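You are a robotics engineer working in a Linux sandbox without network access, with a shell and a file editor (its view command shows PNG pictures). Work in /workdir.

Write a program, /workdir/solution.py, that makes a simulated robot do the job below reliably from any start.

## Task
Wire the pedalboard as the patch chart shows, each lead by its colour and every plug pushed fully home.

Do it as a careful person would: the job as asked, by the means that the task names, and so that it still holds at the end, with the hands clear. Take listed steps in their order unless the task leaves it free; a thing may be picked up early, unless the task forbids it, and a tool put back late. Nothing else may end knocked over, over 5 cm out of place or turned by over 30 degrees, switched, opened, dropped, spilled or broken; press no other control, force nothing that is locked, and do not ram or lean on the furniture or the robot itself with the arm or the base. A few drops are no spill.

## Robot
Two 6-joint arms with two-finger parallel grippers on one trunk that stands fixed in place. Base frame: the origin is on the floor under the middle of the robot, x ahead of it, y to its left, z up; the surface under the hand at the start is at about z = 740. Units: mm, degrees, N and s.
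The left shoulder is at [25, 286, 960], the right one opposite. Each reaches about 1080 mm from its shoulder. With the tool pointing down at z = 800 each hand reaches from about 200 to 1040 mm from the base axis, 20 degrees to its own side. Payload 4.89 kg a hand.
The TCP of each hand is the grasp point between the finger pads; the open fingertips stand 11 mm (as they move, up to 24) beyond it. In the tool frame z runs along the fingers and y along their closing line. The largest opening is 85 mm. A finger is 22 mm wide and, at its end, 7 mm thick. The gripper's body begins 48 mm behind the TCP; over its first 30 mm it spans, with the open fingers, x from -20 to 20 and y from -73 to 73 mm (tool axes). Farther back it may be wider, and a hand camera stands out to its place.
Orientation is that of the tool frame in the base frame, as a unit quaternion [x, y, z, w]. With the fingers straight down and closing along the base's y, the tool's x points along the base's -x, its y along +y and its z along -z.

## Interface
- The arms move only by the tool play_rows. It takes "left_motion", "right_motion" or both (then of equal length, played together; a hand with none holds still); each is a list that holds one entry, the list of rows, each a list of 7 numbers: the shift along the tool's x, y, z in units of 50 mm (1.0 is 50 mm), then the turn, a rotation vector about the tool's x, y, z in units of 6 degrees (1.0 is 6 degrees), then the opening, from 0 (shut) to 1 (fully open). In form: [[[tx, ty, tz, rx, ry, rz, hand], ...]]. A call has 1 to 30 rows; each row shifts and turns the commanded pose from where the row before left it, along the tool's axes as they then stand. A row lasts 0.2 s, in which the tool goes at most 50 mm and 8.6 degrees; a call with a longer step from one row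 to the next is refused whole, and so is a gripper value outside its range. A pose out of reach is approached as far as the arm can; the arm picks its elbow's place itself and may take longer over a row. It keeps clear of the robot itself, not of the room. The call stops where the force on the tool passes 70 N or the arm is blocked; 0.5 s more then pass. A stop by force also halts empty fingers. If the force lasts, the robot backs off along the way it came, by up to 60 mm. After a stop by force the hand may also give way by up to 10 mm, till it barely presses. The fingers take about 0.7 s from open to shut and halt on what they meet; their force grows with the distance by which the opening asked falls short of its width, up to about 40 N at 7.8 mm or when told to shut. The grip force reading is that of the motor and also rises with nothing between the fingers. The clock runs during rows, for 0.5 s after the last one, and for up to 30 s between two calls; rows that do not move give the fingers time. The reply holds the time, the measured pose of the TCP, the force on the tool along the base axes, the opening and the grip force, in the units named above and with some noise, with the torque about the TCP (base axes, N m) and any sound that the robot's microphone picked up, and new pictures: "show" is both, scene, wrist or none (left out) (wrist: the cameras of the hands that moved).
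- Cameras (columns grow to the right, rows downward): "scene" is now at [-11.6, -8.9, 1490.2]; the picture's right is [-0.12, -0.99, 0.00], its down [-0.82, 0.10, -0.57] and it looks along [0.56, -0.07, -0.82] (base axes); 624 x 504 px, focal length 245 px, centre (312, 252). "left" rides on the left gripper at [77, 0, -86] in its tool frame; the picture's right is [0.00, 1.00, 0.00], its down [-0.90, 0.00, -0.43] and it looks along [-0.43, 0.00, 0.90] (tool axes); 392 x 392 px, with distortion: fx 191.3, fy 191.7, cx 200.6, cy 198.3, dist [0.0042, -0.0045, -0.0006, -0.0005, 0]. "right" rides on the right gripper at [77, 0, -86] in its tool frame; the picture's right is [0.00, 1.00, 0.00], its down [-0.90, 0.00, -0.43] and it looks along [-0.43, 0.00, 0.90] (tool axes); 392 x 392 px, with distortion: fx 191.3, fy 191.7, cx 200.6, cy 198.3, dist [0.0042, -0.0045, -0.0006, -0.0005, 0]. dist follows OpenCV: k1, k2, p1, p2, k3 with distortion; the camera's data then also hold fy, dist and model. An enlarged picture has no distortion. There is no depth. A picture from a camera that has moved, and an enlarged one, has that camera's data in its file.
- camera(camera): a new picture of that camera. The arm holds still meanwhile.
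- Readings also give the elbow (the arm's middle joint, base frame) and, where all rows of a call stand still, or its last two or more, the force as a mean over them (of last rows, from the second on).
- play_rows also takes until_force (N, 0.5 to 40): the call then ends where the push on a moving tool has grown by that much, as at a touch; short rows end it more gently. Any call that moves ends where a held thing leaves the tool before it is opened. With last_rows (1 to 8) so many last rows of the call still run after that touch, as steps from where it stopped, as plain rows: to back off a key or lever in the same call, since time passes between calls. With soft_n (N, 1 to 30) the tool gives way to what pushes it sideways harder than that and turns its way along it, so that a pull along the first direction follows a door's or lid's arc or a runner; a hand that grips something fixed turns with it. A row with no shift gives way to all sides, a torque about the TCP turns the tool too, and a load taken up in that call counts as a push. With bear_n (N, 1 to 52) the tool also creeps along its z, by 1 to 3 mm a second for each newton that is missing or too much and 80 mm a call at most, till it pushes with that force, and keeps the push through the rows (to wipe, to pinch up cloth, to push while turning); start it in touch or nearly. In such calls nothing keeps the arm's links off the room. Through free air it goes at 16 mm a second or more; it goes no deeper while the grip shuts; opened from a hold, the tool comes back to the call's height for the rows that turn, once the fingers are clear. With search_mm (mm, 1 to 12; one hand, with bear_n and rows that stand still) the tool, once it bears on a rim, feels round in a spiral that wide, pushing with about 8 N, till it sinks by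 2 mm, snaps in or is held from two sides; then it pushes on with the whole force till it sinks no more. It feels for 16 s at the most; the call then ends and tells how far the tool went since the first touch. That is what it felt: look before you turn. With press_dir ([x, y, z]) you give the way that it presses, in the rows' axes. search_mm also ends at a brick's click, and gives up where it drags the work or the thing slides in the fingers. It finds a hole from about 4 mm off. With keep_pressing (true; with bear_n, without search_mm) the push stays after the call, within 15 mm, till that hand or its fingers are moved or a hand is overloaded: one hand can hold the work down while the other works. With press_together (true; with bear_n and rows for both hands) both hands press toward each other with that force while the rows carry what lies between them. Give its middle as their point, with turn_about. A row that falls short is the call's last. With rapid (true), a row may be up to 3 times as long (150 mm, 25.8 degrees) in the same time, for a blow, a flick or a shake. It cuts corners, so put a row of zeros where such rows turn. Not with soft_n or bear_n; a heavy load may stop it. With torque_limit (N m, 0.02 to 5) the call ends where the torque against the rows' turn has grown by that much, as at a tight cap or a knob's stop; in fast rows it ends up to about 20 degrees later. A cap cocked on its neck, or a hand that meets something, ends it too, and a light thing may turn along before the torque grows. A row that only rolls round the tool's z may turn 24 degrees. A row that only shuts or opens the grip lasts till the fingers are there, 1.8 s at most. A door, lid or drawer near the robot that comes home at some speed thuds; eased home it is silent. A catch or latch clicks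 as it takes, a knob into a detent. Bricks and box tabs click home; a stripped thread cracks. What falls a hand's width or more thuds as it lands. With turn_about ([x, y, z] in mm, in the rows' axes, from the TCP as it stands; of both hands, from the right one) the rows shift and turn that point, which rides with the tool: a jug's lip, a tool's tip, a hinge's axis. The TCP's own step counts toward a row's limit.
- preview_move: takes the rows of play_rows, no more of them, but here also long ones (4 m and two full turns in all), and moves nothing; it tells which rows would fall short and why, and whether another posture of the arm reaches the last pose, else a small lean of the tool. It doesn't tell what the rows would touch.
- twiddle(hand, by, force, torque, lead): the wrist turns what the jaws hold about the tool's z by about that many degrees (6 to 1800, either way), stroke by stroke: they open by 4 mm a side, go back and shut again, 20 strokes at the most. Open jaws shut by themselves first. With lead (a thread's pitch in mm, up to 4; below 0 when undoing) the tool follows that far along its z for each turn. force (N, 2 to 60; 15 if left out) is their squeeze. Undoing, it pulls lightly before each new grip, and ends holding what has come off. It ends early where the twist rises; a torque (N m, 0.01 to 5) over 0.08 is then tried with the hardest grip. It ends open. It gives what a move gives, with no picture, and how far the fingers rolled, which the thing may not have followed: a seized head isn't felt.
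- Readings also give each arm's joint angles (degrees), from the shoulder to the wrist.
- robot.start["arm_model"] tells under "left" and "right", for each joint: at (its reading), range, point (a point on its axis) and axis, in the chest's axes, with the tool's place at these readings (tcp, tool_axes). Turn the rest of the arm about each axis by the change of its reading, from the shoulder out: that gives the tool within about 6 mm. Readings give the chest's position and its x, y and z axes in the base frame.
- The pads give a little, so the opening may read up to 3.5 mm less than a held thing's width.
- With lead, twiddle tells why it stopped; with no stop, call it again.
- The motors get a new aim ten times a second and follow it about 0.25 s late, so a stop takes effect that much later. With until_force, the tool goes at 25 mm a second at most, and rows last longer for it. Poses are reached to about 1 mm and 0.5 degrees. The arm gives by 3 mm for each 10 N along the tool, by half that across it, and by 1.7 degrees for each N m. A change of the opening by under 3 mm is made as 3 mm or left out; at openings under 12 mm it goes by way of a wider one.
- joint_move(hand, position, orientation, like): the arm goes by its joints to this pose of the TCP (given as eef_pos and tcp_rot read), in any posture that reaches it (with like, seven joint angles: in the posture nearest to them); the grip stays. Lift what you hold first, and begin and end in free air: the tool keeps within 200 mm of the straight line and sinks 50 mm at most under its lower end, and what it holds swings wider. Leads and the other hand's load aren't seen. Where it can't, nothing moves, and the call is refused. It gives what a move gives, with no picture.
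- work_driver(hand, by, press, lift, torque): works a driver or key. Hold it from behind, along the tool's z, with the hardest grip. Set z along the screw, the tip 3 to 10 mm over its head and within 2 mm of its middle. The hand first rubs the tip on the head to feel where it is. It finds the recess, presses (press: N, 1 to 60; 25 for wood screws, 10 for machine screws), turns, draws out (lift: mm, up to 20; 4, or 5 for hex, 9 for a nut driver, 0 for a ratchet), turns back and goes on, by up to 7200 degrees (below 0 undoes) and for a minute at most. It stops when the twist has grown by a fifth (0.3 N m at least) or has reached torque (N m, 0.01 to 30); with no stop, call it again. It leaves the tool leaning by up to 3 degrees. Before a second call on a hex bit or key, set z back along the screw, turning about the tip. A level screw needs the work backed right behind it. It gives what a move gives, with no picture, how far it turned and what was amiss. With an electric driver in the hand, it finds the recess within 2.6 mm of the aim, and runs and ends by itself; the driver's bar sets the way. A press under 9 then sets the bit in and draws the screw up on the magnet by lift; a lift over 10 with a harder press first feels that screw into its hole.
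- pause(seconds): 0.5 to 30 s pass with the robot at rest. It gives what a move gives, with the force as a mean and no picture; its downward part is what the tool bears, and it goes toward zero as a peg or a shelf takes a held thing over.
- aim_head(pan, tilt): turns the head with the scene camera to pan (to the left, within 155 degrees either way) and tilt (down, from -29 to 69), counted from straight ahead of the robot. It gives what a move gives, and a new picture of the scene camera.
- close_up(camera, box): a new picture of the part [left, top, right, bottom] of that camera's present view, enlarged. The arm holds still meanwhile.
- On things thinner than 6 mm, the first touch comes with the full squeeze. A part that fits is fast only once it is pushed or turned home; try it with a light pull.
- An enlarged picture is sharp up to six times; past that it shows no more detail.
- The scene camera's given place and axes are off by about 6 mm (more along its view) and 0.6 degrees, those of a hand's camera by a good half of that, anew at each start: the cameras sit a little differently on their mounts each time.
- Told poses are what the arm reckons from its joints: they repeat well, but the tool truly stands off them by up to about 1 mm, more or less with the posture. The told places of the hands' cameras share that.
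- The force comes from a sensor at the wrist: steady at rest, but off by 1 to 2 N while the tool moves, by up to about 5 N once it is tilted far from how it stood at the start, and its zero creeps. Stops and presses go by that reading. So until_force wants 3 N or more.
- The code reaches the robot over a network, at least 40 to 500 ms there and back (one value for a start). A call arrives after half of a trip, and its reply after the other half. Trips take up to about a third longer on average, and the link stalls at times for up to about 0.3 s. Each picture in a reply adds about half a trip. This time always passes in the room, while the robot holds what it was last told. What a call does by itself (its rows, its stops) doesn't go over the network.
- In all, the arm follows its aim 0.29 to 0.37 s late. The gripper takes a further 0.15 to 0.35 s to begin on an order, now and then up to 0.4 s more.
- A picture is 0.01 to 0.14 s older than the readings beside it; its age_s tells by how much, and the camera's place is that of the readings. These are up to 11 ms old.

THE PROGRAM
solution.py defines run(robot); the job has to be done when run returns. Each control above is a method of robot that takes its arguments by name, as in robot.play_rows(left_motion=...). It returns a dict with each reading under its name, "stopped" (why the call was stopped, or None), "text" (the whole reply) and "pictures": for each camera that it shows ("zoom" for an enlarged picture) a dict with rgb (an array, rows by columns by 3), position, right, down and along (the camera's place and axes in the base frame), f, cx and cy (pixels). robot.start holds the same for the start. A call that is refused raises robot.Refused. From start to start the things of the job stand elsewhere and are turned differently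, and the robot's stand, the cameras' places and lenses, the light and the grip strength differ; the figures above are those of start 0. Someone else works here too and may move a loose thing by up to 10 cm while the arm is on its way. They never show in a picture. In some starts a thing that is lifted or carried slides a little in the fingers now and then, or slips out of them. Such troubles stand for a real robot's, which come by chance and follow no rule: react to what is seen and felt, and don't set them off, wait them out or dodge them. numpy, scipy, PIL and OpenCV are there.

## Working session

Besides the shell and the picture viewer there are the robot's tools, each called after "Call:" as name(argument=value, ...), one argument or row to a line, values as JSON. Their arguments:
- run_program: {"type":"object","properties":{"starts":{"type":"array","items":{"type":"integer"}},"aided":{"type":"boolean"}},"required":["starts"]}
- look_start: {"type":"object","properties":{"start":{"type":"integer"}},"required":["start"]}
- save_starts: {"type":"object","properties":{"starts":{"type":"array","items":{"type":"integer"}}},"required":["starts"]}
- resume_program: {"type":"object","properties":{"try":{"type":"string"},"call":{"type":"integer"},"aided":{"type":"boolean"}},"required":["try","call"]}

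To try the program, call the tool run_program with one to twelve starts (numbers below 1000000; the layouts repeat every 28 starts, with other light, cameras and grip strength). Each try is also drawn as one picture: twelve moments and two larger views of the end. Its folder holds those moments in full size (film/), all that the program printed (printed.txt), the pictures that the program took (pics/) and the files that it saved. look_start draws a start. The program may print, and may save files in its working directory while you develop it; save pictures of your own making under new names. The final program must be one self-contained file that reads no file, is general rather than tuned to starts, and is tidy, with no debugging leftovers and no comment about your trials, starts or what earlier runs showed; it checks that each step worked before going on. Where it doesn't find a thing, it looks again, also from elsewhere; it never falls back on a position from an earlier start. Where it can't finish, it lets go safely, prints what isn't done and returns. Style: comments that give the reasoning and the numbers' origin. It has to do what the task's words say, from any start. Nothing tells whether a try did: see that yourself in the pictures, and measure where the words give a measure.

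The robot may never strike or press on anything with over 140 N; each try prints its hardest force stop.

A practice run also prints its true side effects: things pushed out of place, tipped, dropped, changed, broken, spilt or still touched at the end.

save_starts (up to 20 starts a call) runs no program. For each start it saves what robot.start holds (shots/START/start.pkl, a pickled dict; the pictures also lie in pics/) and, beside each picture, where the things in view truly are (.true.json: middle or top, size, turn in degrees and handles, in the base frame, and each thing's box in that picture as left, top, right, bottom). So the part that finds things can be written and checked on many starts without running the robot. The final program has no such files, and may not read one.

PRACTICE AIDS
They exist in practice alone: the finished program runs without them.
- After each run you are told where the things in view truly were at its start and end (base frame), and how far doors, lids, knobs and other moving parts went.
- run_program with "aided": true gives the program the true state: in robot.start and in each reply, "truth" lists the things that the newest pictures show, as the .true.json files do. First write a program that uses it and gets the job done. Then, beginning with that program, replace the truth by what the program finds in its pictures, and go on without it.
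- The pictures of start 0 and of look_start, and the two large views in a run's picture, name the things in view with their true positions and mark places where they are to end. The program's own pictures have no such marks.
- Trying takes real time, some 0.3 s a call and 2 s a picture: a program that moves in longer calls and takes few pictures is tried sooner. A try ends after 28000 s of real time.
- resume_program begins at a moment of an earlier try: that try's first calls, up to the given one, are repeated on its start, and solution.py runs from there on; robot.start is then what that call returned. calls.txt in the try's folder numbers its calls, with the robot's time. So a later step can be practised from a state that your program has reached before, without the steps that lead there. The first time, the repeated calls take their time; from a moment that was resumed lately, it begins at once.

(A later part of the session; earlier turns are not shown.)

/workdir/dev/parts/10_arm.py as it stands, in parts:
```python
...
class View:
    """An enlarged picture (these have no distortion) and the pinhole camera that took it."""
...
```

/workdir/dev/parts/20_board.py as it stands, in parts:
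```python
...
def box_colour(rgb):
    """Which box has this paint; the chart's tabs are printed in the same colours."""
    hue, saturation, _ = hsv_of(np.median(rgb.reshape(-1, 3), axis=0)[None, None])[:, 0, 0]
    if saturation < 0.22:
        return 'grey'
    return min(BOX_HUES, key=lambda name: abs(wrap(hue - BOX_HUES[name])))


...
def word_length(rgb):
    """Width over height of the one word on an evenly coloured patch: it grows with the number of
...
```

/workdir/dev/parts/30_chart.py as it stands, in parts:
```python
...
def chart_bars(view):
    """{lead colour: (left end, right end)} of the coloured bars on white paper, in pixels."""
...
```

View /workdir/dev/t.png

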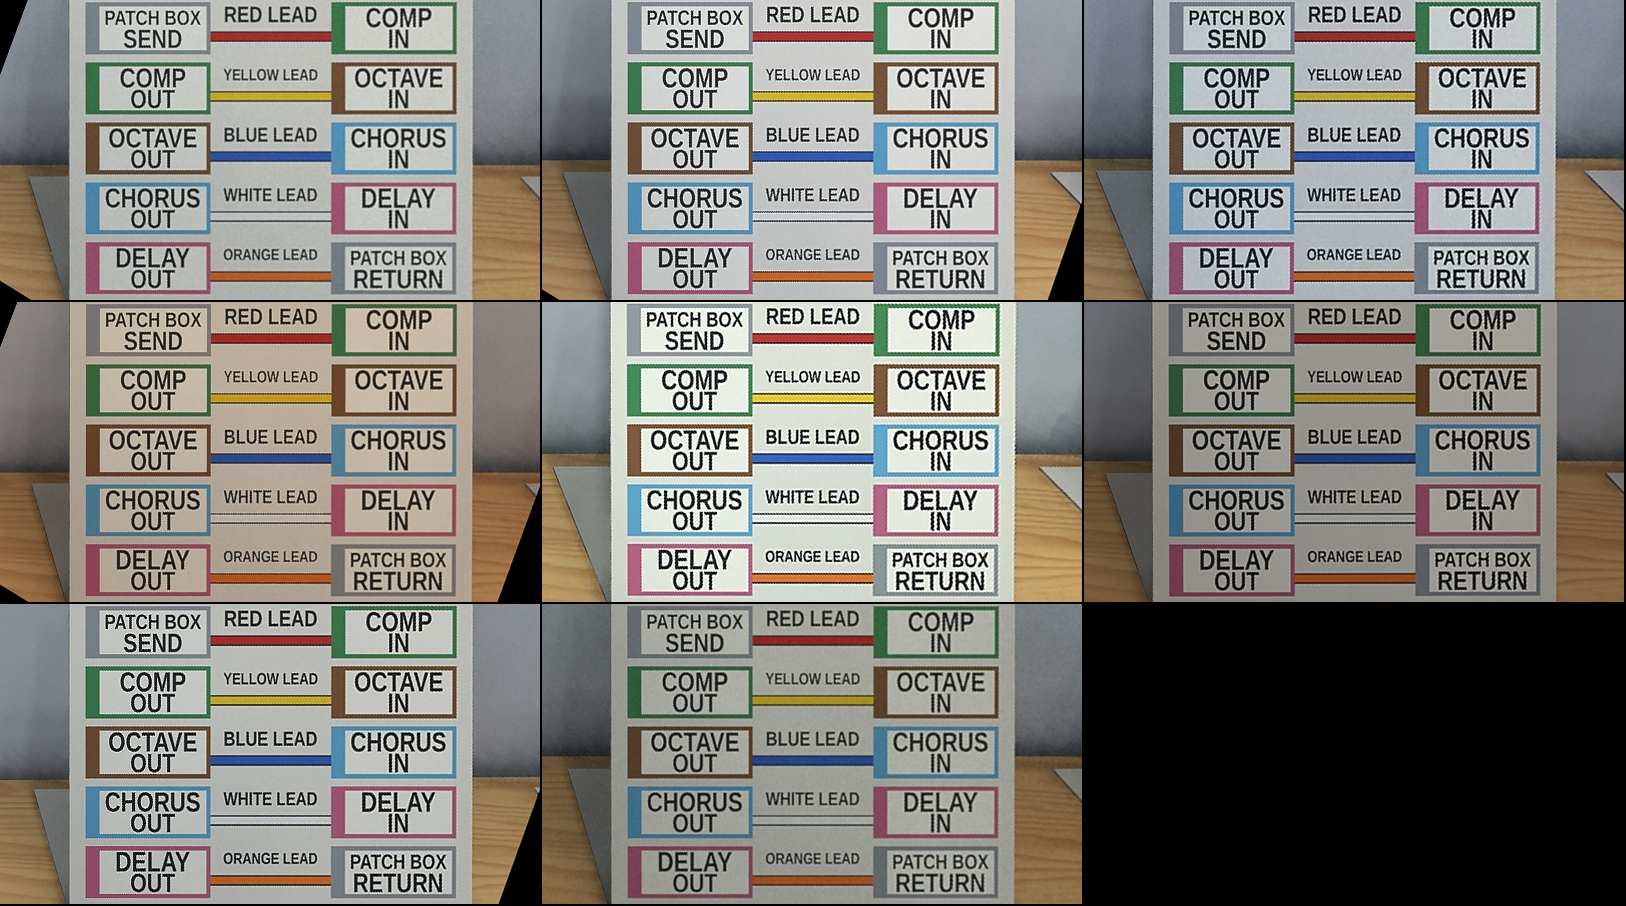

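```bash
cd /workdir/dev; ls -la . parts; cat parts/00_head.py parts/10_arm.py
```

```text
.:
total 13204
drwxr-xr-x 3 agent agent    4096 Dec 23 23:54 .
drwxr-xr-x 7 agent agent    4096 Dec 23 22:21 ..
-rw-r--r-- 1 agent agent 4620026 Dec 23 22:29 V.pkl
-rw-r--r-- 1 agent agent     316 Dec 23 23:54 cal_008_start12.pkl
-rw-r--r-- 1 agent agent     316 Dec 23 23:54 cal_008_start15.pkl
-rw-r--r-- 1 agent agent     316 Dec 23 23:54 cal_008_start16.pkl
-rw-r--r-- 1 agent agent     316 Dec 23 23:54 cal_008_start18.pkl
-rw-r--r-- 1 agent agent     316 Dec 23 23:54 cal_008_start22.pkl
-rw-r--r-- 1 agent agent     316 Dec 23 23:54 cal_008_start6.pkl
-rw-r--r-- 1 agent agent     316 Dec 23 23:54 cal_008_start8.pkl
-rw-r--r-- 1 agent agent     316 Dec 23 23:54 cal_008_start9.pkl
-rw-r--r-- 1 agent agent    2217 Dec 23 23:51 collect.py
-rw-r--r-- 1 agent agent    1703 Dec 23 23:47 cols.py
-rw-r--r-- 1 agent agent    1760 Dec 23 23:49 cols2.py
-rw-r--r-- 1 agent agent    1454 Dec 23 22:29 geo.py
-rw-r--r-- 1 agent agent    1156 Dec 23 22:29 geo2.py
-rw-r--r-- 1 agent agent    1277 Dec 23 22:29 geo3.py
-rw-r--r-- 1 agent agent    2199 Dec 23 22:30 lib0.py
-rw-r--r-- 1 agent agent     497 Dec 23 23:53 load.py
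-rw-r--r-- 1 agent agent 2859482 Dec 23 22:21 ov0.png
-rw-r--r-- 1 agent agent 3003741 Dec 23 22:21 ov1.png
-rw-r--r-- 1 agent agent    1275 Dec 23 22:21 overview.py
drwxr-xr-x 2 agent agent    4096 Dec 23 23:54 parts
-rw-r--r-- 1 agent agent    1913 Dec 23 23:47 reach.py
lrwxrwxrwx 1 agent agent       7 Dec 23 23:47 runs -> ../runs
lrwxrwxrwx 1 agent agent       8 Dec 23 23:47 shots -> ../shots
-rw-r--r-- 1 agent agent 2508127 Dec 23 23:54 t.png
-rw-r--r-- 1 agent agent  417929 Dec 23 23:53 t2.png
-rw-r--r-- 1 agent agent    1287 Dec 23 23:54 t_board.py
-rw-r--r-- 1 agent agent     463 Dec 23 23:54 t_chart.py
-rw-r--r-- 1 agent agent     612 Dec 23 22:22 tile.py

parts:
total 40
drwxr-xr-x 2 agent agent 4096 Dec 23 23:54 .
drwxr-xr-x 3 agent agent 4096 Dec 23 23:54 ..
-rw-r--r-- 1 agent agent  454 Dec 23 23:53 00_head.py
-rw-r--r-- 1 agent agent 9560 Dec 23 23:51 10_arm.py
-rw-r--r-- 1 agent agent 8276 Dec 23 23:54 20_board.py
-rw-r--r-- 1 agent agent 1957 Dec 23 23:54 30_chart.py
"""Wire the pedalboard as its patch chart shows."""
import itertools

import cv2
import numpy as np
from scipy.optimize import least_squares
from scipy.spatial.transform import Rotation

UP = np.array([0., 0., 1.])

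# Hues (degrees) of the boxes' paints and of the leads; the fifth box is grey, the fifth lead white.
BOX_HUES = {'pink': 338., 'blue': 202., 'green': 135., 'brown': 26.}
LEAD_HUES = {'red': 2., 'orange': 24., 'yellow': 50., 'blue': 221.}


# ---------------------------------------------------------------- geometry

def along(heading):
    """Level unit vector with this heading (degrees from the base's x)."""
    return np.array([np.cos(np.radians(heading)), np.sin(np.radians(heading)), 0.])


def heading_of(vector):
    return float(np.degrees(np.arctan2(vector[1], vector[0])))


def wrap(angle):
    return (angle + 180.) % 360. - 180.


def tool_axes(heading, lean):
    """Fingers down and closing across the heading, the camera trailing behind; with a lean
    the wrist tips back, so that the fingers point forward and down."""
    turn = Rotation.from_euler('ZY', [heading, -lean], degrees=True)
    return turn.as_matrix() @ np.diag([-1., 1., -1.])


# ---------------------------------------------------------------- arm

class Arm:
    """One arm, moved in straight lines between poses (TCP, heading, lean)."""

    # From robot.start["arm_model"]: the arm's plane passes 135 mm from its base axis, the last
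    # two joints cross 242 mm behind the TCP and 100 mm from the one before, and the two long
    # links make 817 mm. 795 keeps the elbow bent by 27 degrees; the wrist rolls 175 either way.
    SIDE_STEP, HAND, WRIST, STRETCH, ROLL = 135., 242., 100., 795., 166.

    def __init__(self, robot, side):
        self.robot, self.side = robot, side
        self.reply = robot.start
        self.base = np.add(robot.start['chest position'], robot.start['arm_model'][side]['point'][0])
        self.heading = 0.
        self.opening = self.gap
        self.take_measured()

    def reading(self, name):
        return np.array(self.reply[f'{self.side}_{name}'], float)

    @property
    def tcp(self):
        return self.reading('eef_pos')

    @property
    def axes(self):
        return Rotation.from_quat(self.reading('tcp_rot')).as_matrix()

    @property
    def gap(self):
        return float(self.reading('finger_gap'))

    @property
    def force(self):
        return self.reading('wrist_force')

    def take_measured(self):
        """Rows add to the commanded pose, which isn't told; after a stop it is the measured one."""
        self.aim, self.aim_axes = self.tcp, self.axes
        self.heading += wrap(heading_of(self.axes[:, 1]) - 90. - self.heading)
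        self.lean = float(np.degrees(np.arctan2(self.axes[:, 2] @ along(self.heading), -self.axes[2, 2])))

    def posture(self, tcp, heading, lean):
        """How far the two long links must stretch, and the heading of the arm's plane."""
        pointing = tool_axes(heading, lean)[:, 2]
        wrist = tcp - self.HAND * pointing - self.base
        outward = 1. if self.side == 'left' else -1.
        plane = heading_of(wrist) + outward * np.degrees(np.arcsin(self.SIDE_STEP / np.hypot(*wrist[:2])))
        normal = along(plane + 90.)
        link = np.cross(pointing, normal)
        wrist = wrist - self.WRIST * link / np.linalg.norm(link)
        return np.linalg.norm(wrist - normal * (wrist @ normal)), plane

    def reaches(self, tcp, heading, lean):
        stretch, plane = self.posture(tcp, heading, lean)
        return stretch < self.STRETCH and abs(wrap(heading - plane)) < self.ROLL

    def rows_through(self, poses, speed, opening):
        rows, shift, turn = [], self.aim, self.aim_axes
        last = self.aim, self.heading, self.lean
        for tcp, heading, lean in poses:
            # The heading is counted from the arm's plane, so the wrist never rolls through its stop.
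            plane = self.posture(tcp, heading, lean)[1]
            goal = np.array(tcp, float), plane + wrap(heading - plane), lean
            # A row lasts 0.2 s and may turn 8.6 degrees.
            count = int(np.ceil(max(np.linalg.norm(goal[0] - last[0]) / (0.2 * speed),
                                    np.hypot(goal[1] - last[1], goal[2] - last[2]) / 7.5, 1.)))
            for part in np.arange(1, count + 1) / count:
                place, *angles = (a + part * (b - a) for a, b in zip(last, goal))
                axes = tool_axes(*angles)
                roll = Rotation.from_matrix(turn.T @ axes).as_rotvec(degrees=True)
                row = np.r_[turn.T @ (place - shift) / 50., roll / 6., opening / 85.]
                rows.append((row.tolist(), place, axes, angles))
                shift, turn = place, axes
            last = goal
        return rows

    def play(self, rows, **options):
        self.reply = self.robot.play_rows(**{f'{self.side}_motion': [rows]}, **options)

    def go(self, *poses, speed=200., opening=None, guard=None):
        """Move through the poses; False if a force (guard, N) or anything else stopped the move."""
        if opening is not None:
            self.opening = opening
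        options = {} if guard is None else {'until_force': guard}
        rows = self.rows_through(poses, speed, min(self.opening, 85.))
        before = self.force
        for first in range(0, len(rows), 30):
            batch = rows[first:first + 30]
            self.play([row[0] for row in batch], **options)
            _, self.aim, self.aim_axes, (self.heading, self.lean) = batch[-1]
            if self.reply['stopped']:
                self.take_measured()
                return False
        # In free air the tool stands at its commanded pose but for the joints' steps of about
        # 1 mm. Leaning half on the reading keeps the book-keeping from drifting.
        if np.linalg.norm(self.force - before) < 2.5:
            self.aim = (self.aim + self.tcp) / 2.
            off = Rotation.from_matrix(self.aim_axes.T @ self.axes).as_rotvec()
            self.aim_axes = self.aim_axes @ Rotation.from_rotvec(off / 2.).as_matrix()
        return True

    def shift(self, by, **options):
        return self.go((self.aim + by, self.heading, self.lean), **options)

    def grip(self, opening):
        """A single row that only moves the fingers lasts till they are there."""
        self.opening = opening
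        self.play([[0., 0., 0., 0., 0., 0., opening / 85.]])


# ---------------------------------------------------------------- cameras

class View:
    """An enlarged picture (these have no distortion) and the pinhole camera that took it."""

    def __init__(self, picture, mount=np.zeros(6)):
        self.rgb = picture['rgb'].astype(np.float32) / 255.
        self.f, self.middle = picture['f'], np.array([picture['cx'], picture['cy']])
        self.told = (np.array(picture['position']),
                     np.column_stack([picture['right'], picture['down'], picture['along']]))
        self.remount(mount)

    def remount(self, mount):
        """Correct the told pose by a shift (mm) and a turn (degrees) in the camera's axes."""
        place, axes = self.told
        self.place = place + axes @ mount[:3]
        self.axes = axes @ Rotation.from_rotvec(mount[3:], degrees=True).as_matrix()

    def project(self, points):
        seen = (points - self.place) @ self.axes
        return self.middle + self.f * seen[..., :2] / np.maximum(seen[..., 2:], 1e-3)

    def on_plane(self, pixels, point, normal):
        flat = (np.asarray(pixels, float) - self.middle) / self.f
        rays = np.concatenate([flat, np.ones_like(flat[..., :1])], axis=-1) @ self.axes.T
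        return self.place + rays * ((point - self.place) @ normal / (rays @ normal))[..., None]

    def sample(self, points, image=None):
        """The picture (or a map made from it) at a grid of points in space; 0 outside."""
        pixels = self.project(points).astype(np.float32)
        return cv2.remap(self.rgb if image is None else image, pixels, None, cv2.INTER_LINEAR)


class Camera:
    """Takes enlarged pictures of places in the room."""

    def __init__(self, robot, name):
        self.robot, self.name = robot, name
        self.mount = np.zeros(6)
        self.whole = View(robot.start['pictures'][name])

    def picture(self, pixel, zoom):
        size = np.array(self.whole.rgb.shape[1::-1])
        span = np.round(size / zoom)
        corner = np.clip(np.round(pixel - span / 2.), 0, size - span)
        reply = self.robot.close_up(camera=self.name, box=[int(k) for k in (*corner, *(corner + span))])
        return View(reply['pictures']['zoom'], self.mount)

    def look(self, point, zoom):
        return self.picture(self.whole.project(point), zoom)


class HandCamera(Camera):
    def __init__(self, robot, arm):
        super().__init__(robot, arm.side)
        self.arm = arm
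        self.offset = arm.axes.T @ (self.whole.place - arm.tcp)
        self.turn = arm.axes.T @ self.whole.axes

    def look(self, point, zoom):
        self.whole.told = self.arm.tcp + self.arm.axes @ self.offset, self.arm.axes @ self.turn
        self.whole.remount(self.mount)
        return super().look(point, zoom)

    def pose_at(self, place, heading, lean):
        """The tool pose that puts the camera at this place."""
        return place - tool_axes(heading, lean) @ self.offset, heading, lean


def grid(origin, across, down, columns, rows):
    """Points of a plane, laid out like the pixels of a picture."""
    return origin + np.asarray(columns)[None, :, None] * across + np.asarray(rows)[:, None, None] * down


def hsv_of(rgb):
    return np.moveaxis(cv2.cvtColor(np.ascontiguousarray(rgb, np.float32), cv2.COLOR_RGB2HSV), -1, 0)


def blobs(mask, least):
    """The pixels (column, row) of each connected patch of at least that area."""
    count, labels, stats, _ = cv2.connectedComponentsWithStats(mask.astype(np.uint8))
    return [np.argwhere(labels == k)[:, ::-1] for k in range(1, count) if stats[k, cv2.CC_STAT_AREA] >= least]
```

```bash
cd /workdir/dev; cat parts/20_board.py parts/30_chart.py; cat load.py collect.py t_chart.py
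```

```text
# ---------------------------------------------------------------- the pedalboard

class Board:
    """The row of jacks: its middle, and the heading in which the plugs go in."""

    # Five boxes 95 mm apart, each with two jacks 38 mm apart, 44 mm over the bench.
    BOXES = 95. * np.arange(-2, 3)
    JACKS = np.ravel(BOXES[:, None] + [-19., 19.])
    JACK_HEIGHT = 44.

    def __init__(self, middle, heading):
        self.middle, self.heading = np.array(middle, float), heading
        self.inward, self.right = along(heading), along(heading - 90.)

    def at(self, right, inward=0., up=0.):
        return self.middle + right * self.right + inward * self.inward + up * UP

    def jack(self, number):
        return self.at(self.JACKS[number])

    def local(self, points):
        return (points - self.middle) @ np.column_stack([self.right, self.inward, UP])

    def room_at(self, points):
        """Level distance to the board, which is 490 x 150 mm and begins 3 mm before the jacks."""
        beyond = np.abs(self.local(points)[..., :2] - [0., 72.]) - [245., 75.]
        return np.linalg.norm(np.maximum(beyond, 0.), axis=-1)


def box_colour(rgb):
    """Which box has this paint; the chart's tabs are printed in the same colours."""
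    hue, saturation, _ = hsv_of(np.median(rgb.reshape(-1, 3), axis=0)[None, None])[:, 0, 0]
    if saturation < 0.22:
        return 'grey'
    return min(BOX_HUES, key=lambda name: abs(wrap(hue - BOX_HUES[name])))


def rough_board(view, bench):
    """The board from the head's picture, to some 30 mm: the big pink and light blue patches at
    the height of the pedals' tops lie a whole number of boxes apart."""
    step = 3.
    points = grid(np.array([1400., 700., bench + 66.]), along(-90.), along(180.),
                  np.arange(0., 1400., step), np.arange(0., 1100., step))
    hue, saturation, value = hsv_of(view.sample(points))
    patches = []
    for name in ('pink', 'blue'):
        mask = (abs(wrap(hue - BOX_HUES[name])) < 15.) & (saturation > 0.3) & (value > 0.12)
        # Closing bridges the label and the knobs. A pedal then covers 6000 to 14000 mm2.
        mask = cv2.morphologyEx(mask.astype(np.uint8), cv2.MORPH_CLOSE, np.ones((9, 9)))
        patches.append([points[blob[:, 1], blob[:, 0]].mean(axis=0)
                        for blob in blobs(mask, 5000. / step ** 2) if len(blob) * step ** 2 < 20000.])
    for pink, blue in itertools.product(*patches):
        # The blue pedal stands in the middle, the pink one two places to its left. The patches
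        # take in the front faces too, so their middles lie only 45 mm behind the jacks.
        if abs(np.linalg.norm(blue - pink) - 190.) < 25.:
            heading = heading_of(blue - pink) + 90.
            return Board(np.r_[blue[:2], bench + Board.JACK_HEIGHT] - 45. * along(heading), heading)
    return None


def find_holes(view, board, left, right, height):
    """Pixels of the jacks in a strip of the board's front: dark 7.5 mm holes in 14 mm nuts."""
    step = 0.4
    points = grid(board.middle, board.right, UP, np.arange(left, right, step), np.arange(-height, height, step))
    light = view.sample(points).mean(axis=2)
    x, y = np.meshgrid(*[np.arange(-17, 18) * step] * 2)
    radius, sector = np.hypot(x, y), np.floor(np.degrees(np.arctan2(y, x)) / 45.) % 8

    def mean_over(mask):
        return cv2.filter2D(light, -1, mask / mask.sum(), borderType=cv2.BORDER_CONSTANT)

    hole = mean_over(radius < 2.8)
    nut = np.array([mean_over((radius > 4.5) & (radius < 6.6) & (sector == k)) for k in range(8)])
    # Letters and knobs are dark too, but not light all the way round.
    ringed = (nut.min(axis=0) - hole) / (nut.mean(axis=0) + 0.05)
    contrast = cv2.GaussianBlur(nut.mean(axis=0) - mean_over(radius < 3.7), (0, 0), 1.)
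    pixels = []
    for row, column in np.argwhere((contrast == cv2.dilate(contrast, np.ones((21, 21)))) & (ringed > 0.22)):
        near = (slice(max(row - 5, 0), row + 6), slice(max(column - 5, 0), column + 6))
        weight = np.maximum(contrast[near] - 0.7 * contrast[row, column], 0.)
        pixels.append(view.project(np.tensordot(weight, points[near], 2) / weight.sum()))
    return pixels


def match_jacks(view, board, pixels):
    """Number the holes by the placing of the row that explains most of them; it must lie within
    half a box of the expected one, as the row repeats. Returns the board and {jack: pixel}."""
    best = board, {}
    if not pixels:
        return best
    points = view.on_plane(pixels, board.middle, UP)
    trials = [(point, board.heading) for point in points]
    trials += [(a, heading_of(b - a) + 90.) for a, b in itertools.permutations(points, 2)
               if abs(wrap(heading_of(b - a) + 90. - board.heading)) < 10.]
    least = np.inf
    for (point, heading), offset in itertools.product(trials, Board.JACKS):
        trial = Board(point - offset * along(heading - 90.), heading)
        if abs(board.local(trial.middle)[0]) > 46. or abs(board.local(trial.middle)[1]) > 60.:
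            continue
        misses = np.linalg.norm(trial.at(Board.JACKS[:, None])[:, None] - points, axis=2)
        # A wrong height stretches the row by a few per cent; of equals the nearest placing wins.
        cost = np.minimum(misses.min(axis=1), 8.).sum() + 0.02 * np.linalg.norm(trial.middle - board.middle)
        if cost < least:
            least = cost
            best = trial, {k: pixels[row.argmin()] for k, row in enumerate(misses) if row.min() < 6.}
    return best


def fit_board(sightings, board, mount, fit_mount):
    """The board's pose, and if asked the hand camera's true seat on its mount, from holes seen
    in several views: [(view, {jack: pixel})]. Returns both and the mean miss in mm."""
    # The seat is off by about 3 mm and 0.35 degrees; a sighting is good to about 0.4 mm.
    slack = np.r_[30., 30., 3., 3., np.array([3., 3., 3., .35, .35, .35]) * (1. if fit_mount else 1e-3)]

    def unpack(x):
        x = x * slack
        return Board(board.middle + x[:3], board.heading + x[3]), mount + x[4:]

    def misses(x):
        trial, seat = unpack(x)
        rows = []
        for view, holes in sightings:
            view.remount(seat)
            for number, pixel in holes.items():
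                jack = trial.jack(number)
                rows.append((view.project(jack) - pixel) * np.linalg.norm(jack - view.place) / view.f)
        return np.concatenate(rows)

    fit = least_squares(lambda x: np.r_[misses(x) / 0.4, x], np.zeros(10), loss='soft_l1', f_scale=2.)
    return *unpack(fit.x), float(np.abs(misses(fit.x)).mean())


def word_length(rgb):
    """Width over height of the one word on an evenly coloured patch: it grows with the number of
    letters, whatever their size."""
    light = rgb.mean(axis=2)
    paper = np.median(np.r_[light[0], light[-1], light[:, 0], light[:, -1]])
    ink = np.abs(light - paper)
    spans = []
    for profile in (ink.max(axis=0), np.percentile(ink, 85, axis=1)):
        spans.append(np.ptp(np.flatnonzero(profile >= 0.5 * np.percentile(profile, 90))) + 1)
    return spans[0] / spans[1]


def name_jacks(sightings, board):
    """{(box colour, 'short' or 'long'): jack}. Of a box's two words the short one is IN or SEND,
    the long one OUT or RETURN. None if the pictures leave a doubt."""
    names, step = {}, 0.25
    for box, offset in enumerate(Board.BOXES):
        views = [view for view, holes in sightings if 2 * box in holes and 2 * box + 1 in holes]
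        if not views:
            return None

        def front(right, half_width, bottom, top):
            points = grid(board.at(right), board.right, UP,
                          np.arange(-half_width, half_width, step), np.arange(bottom, top, step))
            return np.mean([view.sample(points) for view in views], axis=0)

        colour = box_colour(front(offset, 8., -10., 5.))
        # The words stand 10 to 19 mm over the jacks, each in its half of the 70 mm front.
        lengths = [word_length(front(offset + side * 17., 16.5, 8.5, 19.5)) for side in (-1., 1.)]
        if max(lengths) < 1.1 * min(lengths):
            return None
        names[colour, 'short'], names[colour, 'long'] = 2 * box + np.argsort(lengths)
    return names if len(names) == len(Board.JACKS) else None


# ---------------------------------------------------------------- the chart

def chart_bars(view):
    """{lead colour: (left end, right end)} of the coloured bars on white paper, in pixels."""
    hue, saturation, value = hsv_of(view.rgb)
    height, width = hue.shape
    bars = {}
    for colour, wanted in LEAD_HUES.items():
        longest = 20.
        for blob in blobs((abs(wrap(hue - wanted)) < 11.) & (saturation > 0.42), 40):
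            middle = blob.mean(axis=0)
            way = np.linalg.svd(blob - middle, full_matrices=False)[2][0]
            way *= np.sign(way[0])
            across = np.array([-way[1], way[0]])
            # An evenly filled bar is the root of 12 times as long as its spread.
            length, thickness = (12 ** 0.5 * np.std((blob - middle) @ axis) for axis in (way, across))
            if length < longest or not 5. < length / thickness < 25. or len(blob) < 0.75 * length * thickness:
                continue
            spots = middle + np.outer(np.linspace(-0.3, 0.3, 9), way) * length + across * (thickness + 1.5)
            columns, rows = np.clip(np.round(spots).astype(int), 0, [width - 1, height - 1]).T
            ink = np.median(value[blob[:, 1], blob[:, 0]])
            # Paper lies under a bar; the brown frames have orange's hue but half its brightness.
            if np.median(saturation[rows, columns]) < 0.2 and 0.65 < ink / np.median(value[rows, columns]) < 1.3:
                longest, bars[colour] = length, (middle - way * length / 2., middle + way * length / 2.)
    return bars


def flatten_chart(view, bars, rows):
    """The table of the chart, face on: 60 px to a row, the bars from column 210 to 330."""
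    flat = [(x, 60. * row + 36.) for row in rows for x in (210., 330.)]
    seen = [end for ends in bars for end in ends]
    warp = cv2.findHomography(np.float32(seen), np.float32(flat))[0]
    return cv2.warpPerspective(view.rgb, warp, (540, 300), flags=cv2.INTER_CUBIC)
import glob, pickle, os, sys, time
for _f in sorted(glob.glob('/workdir/dev/parts/*.py')): exec(compile(open(_f).read(),_f,'exec'))
np.set_printoptions(suppress=True,linewidth=200,precision=2)
def show(name,rows):
    rows=[np.hstack([np.pad(i,((0,max(j.shape[0] for j in r)-i.shape[0]),(0,2),(0,0))) for i in r]) for r in rows]
    W=max(r.shape[1] for r in rows)
    cv2.imwrite(name,(np.clip(np.vstack([np.pad(r,((0,2),(0,W-r.shape[1]),(0,0))) for r in rows]),0,1)*255).astype('u1')[:,:,::-1])

def coarse(view):
    pts=grid(np.array([1300.,650,806]),np.array([0,-1.,0]),np.array([-1.,0,0]),np.arange(0,1200,3),np.arange(0,900,3))
    h,s,v=hsv_of(view.sample(pts)); C=[]
    for m in ((abs(wrap(h-338))<16)&(s>0.3),(abs(h-202)<12)&(s>0.35)):
        m=cv2.morphologyEx((m&(v>0.15)).astype('u1'),cv2.MORPH_CLOSE,np.ones((9,9)))
        C.append([pts[b[:,1],b[:,0]].mean(0) for b in blobs(m,550)])
    return [(b,heading_of(b-a)) for a in C[0] for b in C[1] if abs(np.linalg.norm(a-b)-190)<25][0]

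def run(robot):
    import pickle
    log=[]; cu=robot.close_up
    class P:
        def __getattr__(s,k): return getattr(robot,k)
        def close_up(s,**k):
            r=cu(**k); log.append((tag[0],r)); return r
    tag=['']; rb=P()
    left,right=Arm(rb,'left'),Arm(rb,'right')
    head,eye=Camera(rb,'scene'),HandCamera(rb,right)
    left.go(([330,430,1080],0,0)); right.go(([400,-430,1080],0,0))
    r=robot.aim_head(pan=3,tilt=40); head.whole=View(r['pictures']['scene']); print([k for k in r if not k.startswith(('left','right'))])
    tag[0]='wide'; v=head.look(np.array([820,60,850.]),1.7)
    c,yaw=coarse(v); u,f=along(yaw),along(yaw+90); c=c+27*f; c[2]=740; print(c,yaw)
    tag[0]='chart'; head.look(c+190*f-30*u+210*UP,4)
    J=c-72*f+44*UP
    right.go((c-250*f+300*UP,yaw+90,0))
    for uu,az,el,dist,lean in ((-110,0,45,290,20),(110,0,45,290,20),(60,35,55,230,10),(-60,-35,55,230,10),(0,0,28,260,40)):
        hd=yaw+90+az; T=J+uu*u
        pose=eye.pose_at(T+dist*(-np.cos(np.radians(el))*along(hd)+np.sin(np.radians(el))*UP),hd,lean)
        print(right.reaches(*pose),right.go(pose),(right.tcp-pose[0]).round(1),right.tcp,right.reply['t'])
        tag[0]='cal'; eye.look(T,1.9)
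    pose=eye.pose_at(c-250*f+380*UP,yaw+90,0); print(right.reaches(*pose),right.go(pose))
    tag[0]='survey'; eye.picture(np.array([196,196]),1)
    for uu in (-180,0,180):
        pose=eye.pose_at(c-180*f+uu*u+230*UP,yaw+90,0); print(right.reaches(*pose),right.go(pose))
        tag[0]='over'; eye.look(c-180*f+uu*u,2)
    if robot.start['head pan, tilt'][0]>10:
        right.go(([400,-100,1100],0,0),opening=22); tag[0]='finger'; head.look(right.tcp,5)
    pickle.dump((robot.start,log),open('log.pkl','wb'))
from load import *
out=[]
for d in sorted(glob.glob('runs/008*')):
    st,log=pickle.load(open(d+'/log.pkl','rb'))
    v=[View(r['pictures']['zoom']) for t,r in log if t=='chart'][0]
    b=chart_bars(v); print(d,list(b), list(chart_bars([View(r['pictures']['zoom']) for t,r in log if t=='wide'][0])))
    if len(b)==4: out.append(flatten_chart(v,[b[k] for k in ('red','yellow','blue','orange')],[0,1,2,4]))
show('t.png',[out[i:i+3] for i in range(0,len(out),3)])
```

```bash
cd /workdir/dev; python t_chart.py; cat t_board.py; nproc; free -g
```

```text
runs/008_start12 ['red', 'orange', 'yellow', 'blue'] ['red', 'orange', 'yellow', 'blue']
runs/008_start15 ['red', 'orange', 'yellow', 'blue'] ['red', 'orange', 'yellow', 'blue']
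runs/008_start16 ['red', 'orange', 'yellow', 'blue'] ['orange', 'yellow', 'blue']
runs/008_start18 ['red', 'orange', 'yellow', 'blue'] ['red', 'orange', 'yellow']
runs/008_start22 ['red', 'orange', 'yellow', 'blue'] ['red', 'orange', 'yellow', 'blue']
runs/008_start6 ['red', 'orange', 'yellow', 'blue'] ['red', 'orange', 'yellow', 'blue']
runs/008_start8 ['red', 'orange', 'yellow', 'blue'] ['red', 'orange', 'yellow', 'blue']
runs/008_start9 ['red', 'orange', 'yellow', 'blue'] ['red', 'orange', 'yellow', 'blue']
from load import *
out=[]
for d in sorted(glob.glob('runs/008*')):
    st,log=pickle.load(open(d+'/log.pkl','rb'))
    V=lambda tag:[View(r['pictures']['zoom']) for t,r in log if t==tag]
    t0=time.time()
    b=rough_board(V('wide')[0],740.); S=[]; b0=b
    for v in V('cal'):
        px=find_holes(v,b,-290,290,45); b,h=match_jacks(v,b,px); S.append((v,h))
    b,m,e=fit_board(S,b,np.zeros(6),True)
    tr=[t for _,r in log for t in r['truth'] if t['name']=='pedalboard']
    0 and print(d,b0.local(b.middle),b.at(0,72),round(b.heading-90,2),m,round(e,2),[(t['centre'],t['yaw']) for t in tr[:1]],round(time.time()-t0,1))
    print([int(v) for k,v in (name_jacks(S,b) or {}).items()],[k[0] for k in name_jacks(S,b) or {}][::2])
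    row=[]
    for box,o in enumerate(Board.BOXES):
        vs=[v for v,h in S if 2*box in h and 2*box+1 in h]
        im=np.median([v.sample(grid(b.at(o,2.),b.right,-UP,np.arange(-40,40,.3),np.arange(-25,15,.3))) for v in vs],axis=0); row.append(im)
        print(np.array([word_length(np.mean([v.sample(grid(b.at(o+s*17),b.right,UP,np.arange(-16.5,16.5,.25),np.arange(8.5,19.5,.25))) for v in vs],axis=0)) for s in (-1,1)]),end='')
    print(); out.append(row); pickle.dump((b.middle,b.heading,m),open(f'cal_{d.split("/")[1]}.pkl','wb'))
show('t.png',out)
2
               total        used        free      shared  buff/cache   available
Mem:               3           0           3           0           0           3
Swap:              0           0           0
```

View /workdir/dev/t.png

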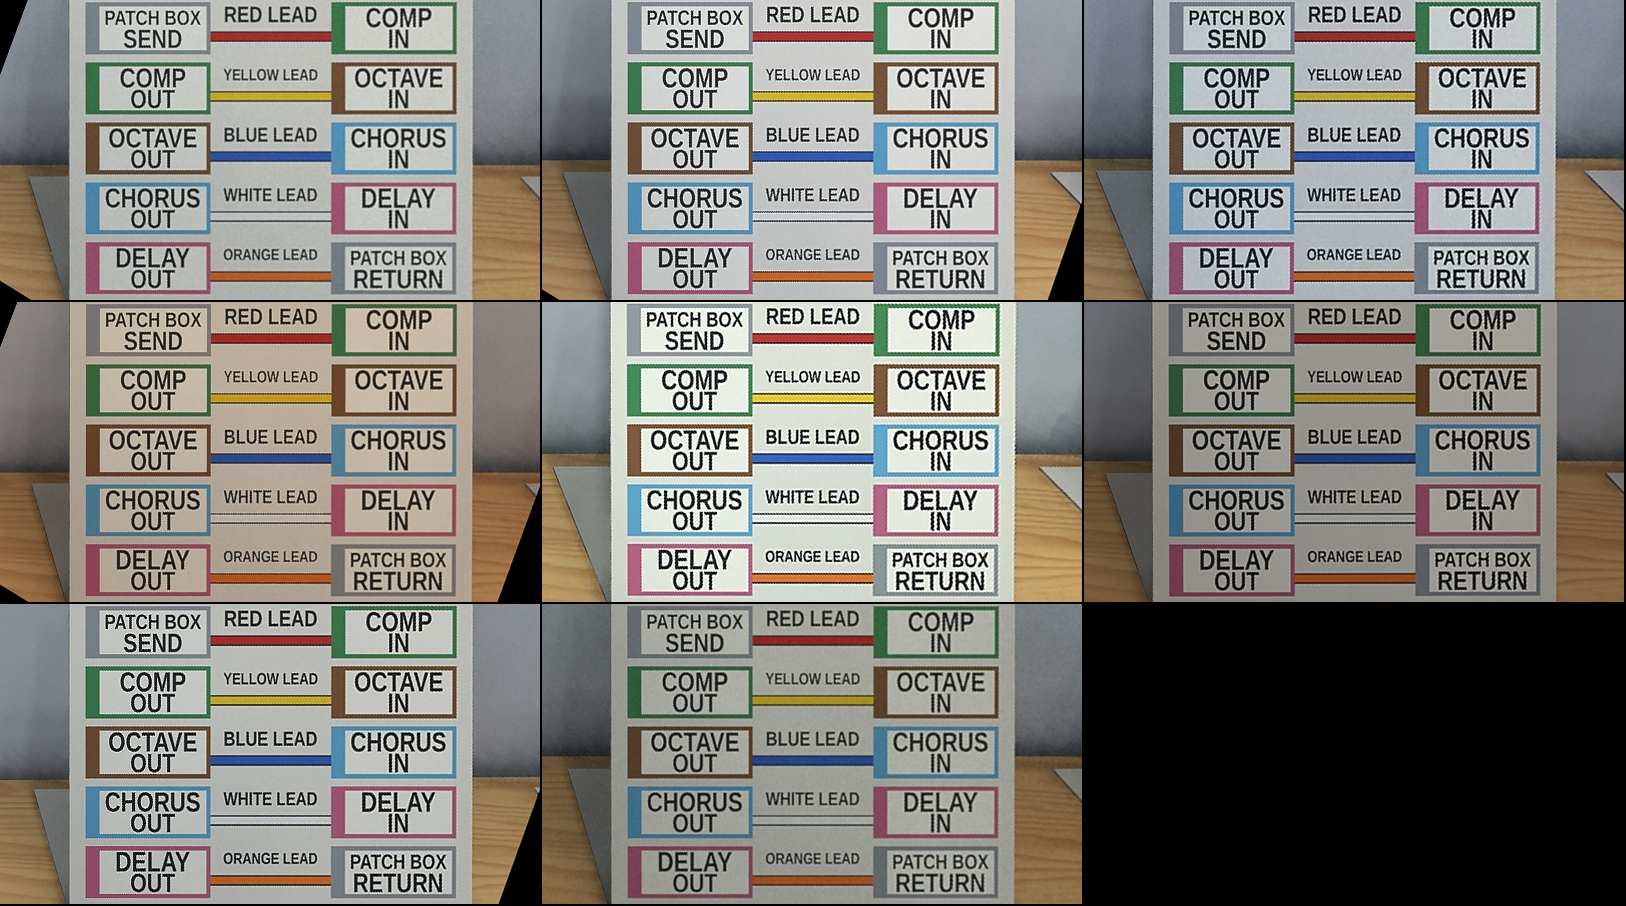

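```bash
cd /workdir/dev; python - <<'E'
s=open('parts/30_chart.py').read()
s=s[:s.index('def flatten_chart')].replace("np.median(saturation[rows, columns]) < 0.2 ","np.median(saturation[rows, columns]) < 0.33 ")
s+='''def read_chart(view):
    """{lead colour: its two ends, named as in name_jacks}, or None if the picture leaves a doubt.
    Each row of the chart is a bar in the lead's colour between two frames in the boxes' colours."""
    bars = chart_bars(view)
    if len(bars) < len(LEAD_HUES):
        return None
    coloured = sorted(bars, key=lambda colour: bars[colour][0][1])
    # The white bar hardly shows on the paper: it is in the row that makes the rest fit.
    for white_row in range(5):
        leads = coloured[:white_row] + ['white'] + coloured[white_row:]
        # Face on, with 60 px to a row, the bars run from column 210 to 330.
        flat = np.float32([(x, 60. * leads.index(colour) + 36.) for colour in coloured for x in (210., 330.)])
        seen = np.float32([end for colour in coloured for end in bars[colour]])
        warp = cv2.findHomography(seen, flat)[0]
        if warp is None or np.abs(cv2.perspectiveTransform(seen[None], warp) - flat).max() > 5.:
            continue
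        table = cv2.warpPerspective(view.rgb, warp, (540, 300), flags=cv2.INTER_CUBIC)
        frames = {}
        for (row, lead), left in itertools.product(enumerate(leads), (86, 332)):
            # A frame has a 13 px tab of colour at its left, and the jack's name as its second line.
            frame = table[60 * row:60 * row + 60, left:left + 124]
            paper = np.percentile(frame[10:48, 18:116].reshape(-1, 3), 80, axis=0)
            tab = box_colour(frame[12:44, 4:10] / np.maximum(paper, 0.05))
            frames.setdefault(tab, []).append((word_length(frame[28:50, 18:116]), lead))
        if sorted(map(len, frames.values())) != [2] * 5:
            continue
        chart = {lead: [] for lead in leads}
        for box, pair in frames.items():
            short, long = sorted(pair)
            if long[0] < 1.1 * short[0]:
                return None
            chart[short[1]].append((box, 'short'))
            chart[long[1]].append((box, 'long'))
        return chart
    return None
'''
open('parts/30_chart.py','w').write(s)
E
cat > t_chart.py <<'E'
from load import *
for d in sorted(glob.glob('runs/008*')):
    st,log=pickle.load(open(d+'/log.pkl','rb'))
    for tag in ('chart','wide'):
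        v=[View(r['pictures']['zoom']) for t,r in log if t==tag][0]
        c=read_chart(v); print(d,tag,c and {k:sorted(x[0][:3]+x[1][0] for x in v) for k,v in c.items()})
E
python t_chart.py; cat runs/008_start6/calls.txt | head -40; ls runs/008_start6 runs/008_start6/pics
```

```text
runs/008_start12 chart {'red': ['gres', 'gres'], 'yellow': ['bros', 'grel'], 'blue': ['blus', 'brol'], 'white': ['blul', 'pins'], 'orange': ['grel', 'pinl']}
runs/008_start12 wide {'red': ['gres', 'gres'], 'yellow': ['bros', 'grel'], 'blue': ['blus', 'brol'], 'white': ['blul', 'pins'], 'orange': ['grel', 'pinl']}
runs/008_start15 chart {'red': ['gres', 'gres'], 'yellow': ['bros', 'grel'], 'blue': ['blus', 'brol'], 'white': ['blul', 'pins'], 'orange': ['grel', 'pinl']}
runs/008_start15 wide {'red': ['gres', 'gres'], 'yellow': ['bros', 'grel'], 'blue': ['blus', 'brol'], 'white': ['blul', 'pins'], 'orange': ['grel', 'pinl']}
runs/008_start16 chart {'red': ['gres', 'gres'], 'yellow': ['bros', 'grel'], 'blue': ['blus', 'brol'], 'white': ['blul', 'pins'], 'orange': ['grel', 'pinl']}
runs/008_start16 wide None
runs/008_start18 chart {'red': ['gres', 'gres'], 'yellow': ['bros', 'grel'], 'blue': ['blus', 'brol'], 'white': ['blul', 'pins'], 'orange': ['grel', 'pinl']}
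runs/008_start18 wide None
runs/008_start22 chart {'red': ['gres', 'gres'], 'yellow': ['bros', 'grel'], 'blue': ['blus', 'brol'], 'white': ['blul', 'pins'], 'orange': ['grel', 'pinl']}
runs/008_start22 wide {'red': ['gres', 'gres'], 'yellow': ['brol', 'grel'], 'blue': ['blul', 'bros'], 'white': ['blus', 'pins'], 'orange': ['grel', 'pinl']}
runs/008_start6 chart {'red': ['gres', 'gres'], 'yellow': ['bros', 'grel'], 'blue': ['blus', 'brol'], 'white': ['blul', 'pins'], 'orange': ['grel', 'pinl']}
runs/008_start6 wide {'red': ['gres', 'gres'], 'yellow': ['bros', 'grel'], 'blue': ['blus', 'brol'], 'white': ['blul', 'pins'], 'orange': ['grel', 'pinl']}
runs/008_start8 chart {'red': ['gres', 'gres'], 'yellow': ['bros', 'grel'], 'blue': ['blus', 'brol'], 'white': ['blul', 'pins'], 'orange': ['grel', 'pinl']}
runs/008_start8 wide {'red': ['gres', 'gres'], 'yellow': ['bros', 'grel'], 'blue': ['blus', 'brol'], 'white': ['blul', 'pins'], 'orange': ['grel', 'pinl']}
runs/008_start9 chart {'red': ['gres', 'gres'], 'yellow': ['bros', 'grel'], 'blue': ['blus', 'brol'], 'white': ['blul', 'pins'], 'orange': ['grel', 'pinl']}
runs/008_start9 wide {'red': ['gres', 'gres'], 'yellow': ['bros', 'grel'], 'blue': ['blus', 'brol'], 'white': ['blul', 'pins'], 'orange': ['grel', 'pinl']}
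1 3.0 s play_rows
2 5.5 s play_rows
3 6.9 s aim_head
4 7.4 s close_up
5 7.9 s close_up
6 11.2 s play_rows
7 13.1 s play_rows
8 13.4 s close_up
9 15.7 s play_rows
10 16.0 s close_up
11 18.1 s play_rows
12 18.4 s close_up
13 21.5 s play_rows
14 21.9 s close_up
15 24.4 s play_rows
16 24.6 s close_up
17 27.0 s play_rows
18 27.3 s close_up
19 29.8 s play_rows
20 30.1 s close_up
21 32.2 s play_rows
22 32.5 s close_up
23 34.5 s play_rows
24 34.8 s close_up
runs/008_start6:
calls.txt
film
film.png
log.pkl
pics
printed.txt
solution.py

runs/008_start6/pics:
000_left.json
000_left.png
000_right.json
000_right.png
000_scene.json
000_scene.png
004_scene.json
004_scene.png
005_zoom.json
005_zoom.png
006_zoom.json
006_zoom.png
010_zoom.json
010_zoom.png
012_zoom.json
012_zoom.png
015_zoom.json
015_zoom.png
017_zoom.json
017_zoom.png
020_zoom.json
020_zoom.png
022_zoom.json
022_zoom.png
025_zoom.json
025_zoom.png
027_zoom.json
027_zoom.png
029_zoom.json
029_zoom.png
```

```bash
cd /workdir/dev; cat > t_chart2.py <<'E'
from load import *
wl=word_length
def word_length(rgb):
    r=wl(rgb); L.append(r); return r
for d in sorted(glob.glob('runs/008*')):
    st,log=pickle.load(open(d+'/log.pkl','rb'))
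    for tag in ('chart','wide'):
        L=[]
        v=[View(r['pictures']['zoom']) for t,r in log if t==tag][0]
        c=read_chart(v); print(d,tag,np.array(L))
E
python t_chart2.py
```

```text
runs/008_start12 chart []
runs/008_start12 wide []
runs/008_start15 chart []
runs/008_start15 wide []
runs/008_start16 chart []
runs/008_start16 wide []
runs/008_start18 chart []
runs/008_start18 wide []
runs/008_start22 chart []
runs/008_start22 wide []
runs/008_start6 chart []
runs/008_start6 wide []
runs/008_start8 chart []
runs/008_start8 wide []
runs/008_start9 chart []
runs/008_start9 wide []
```

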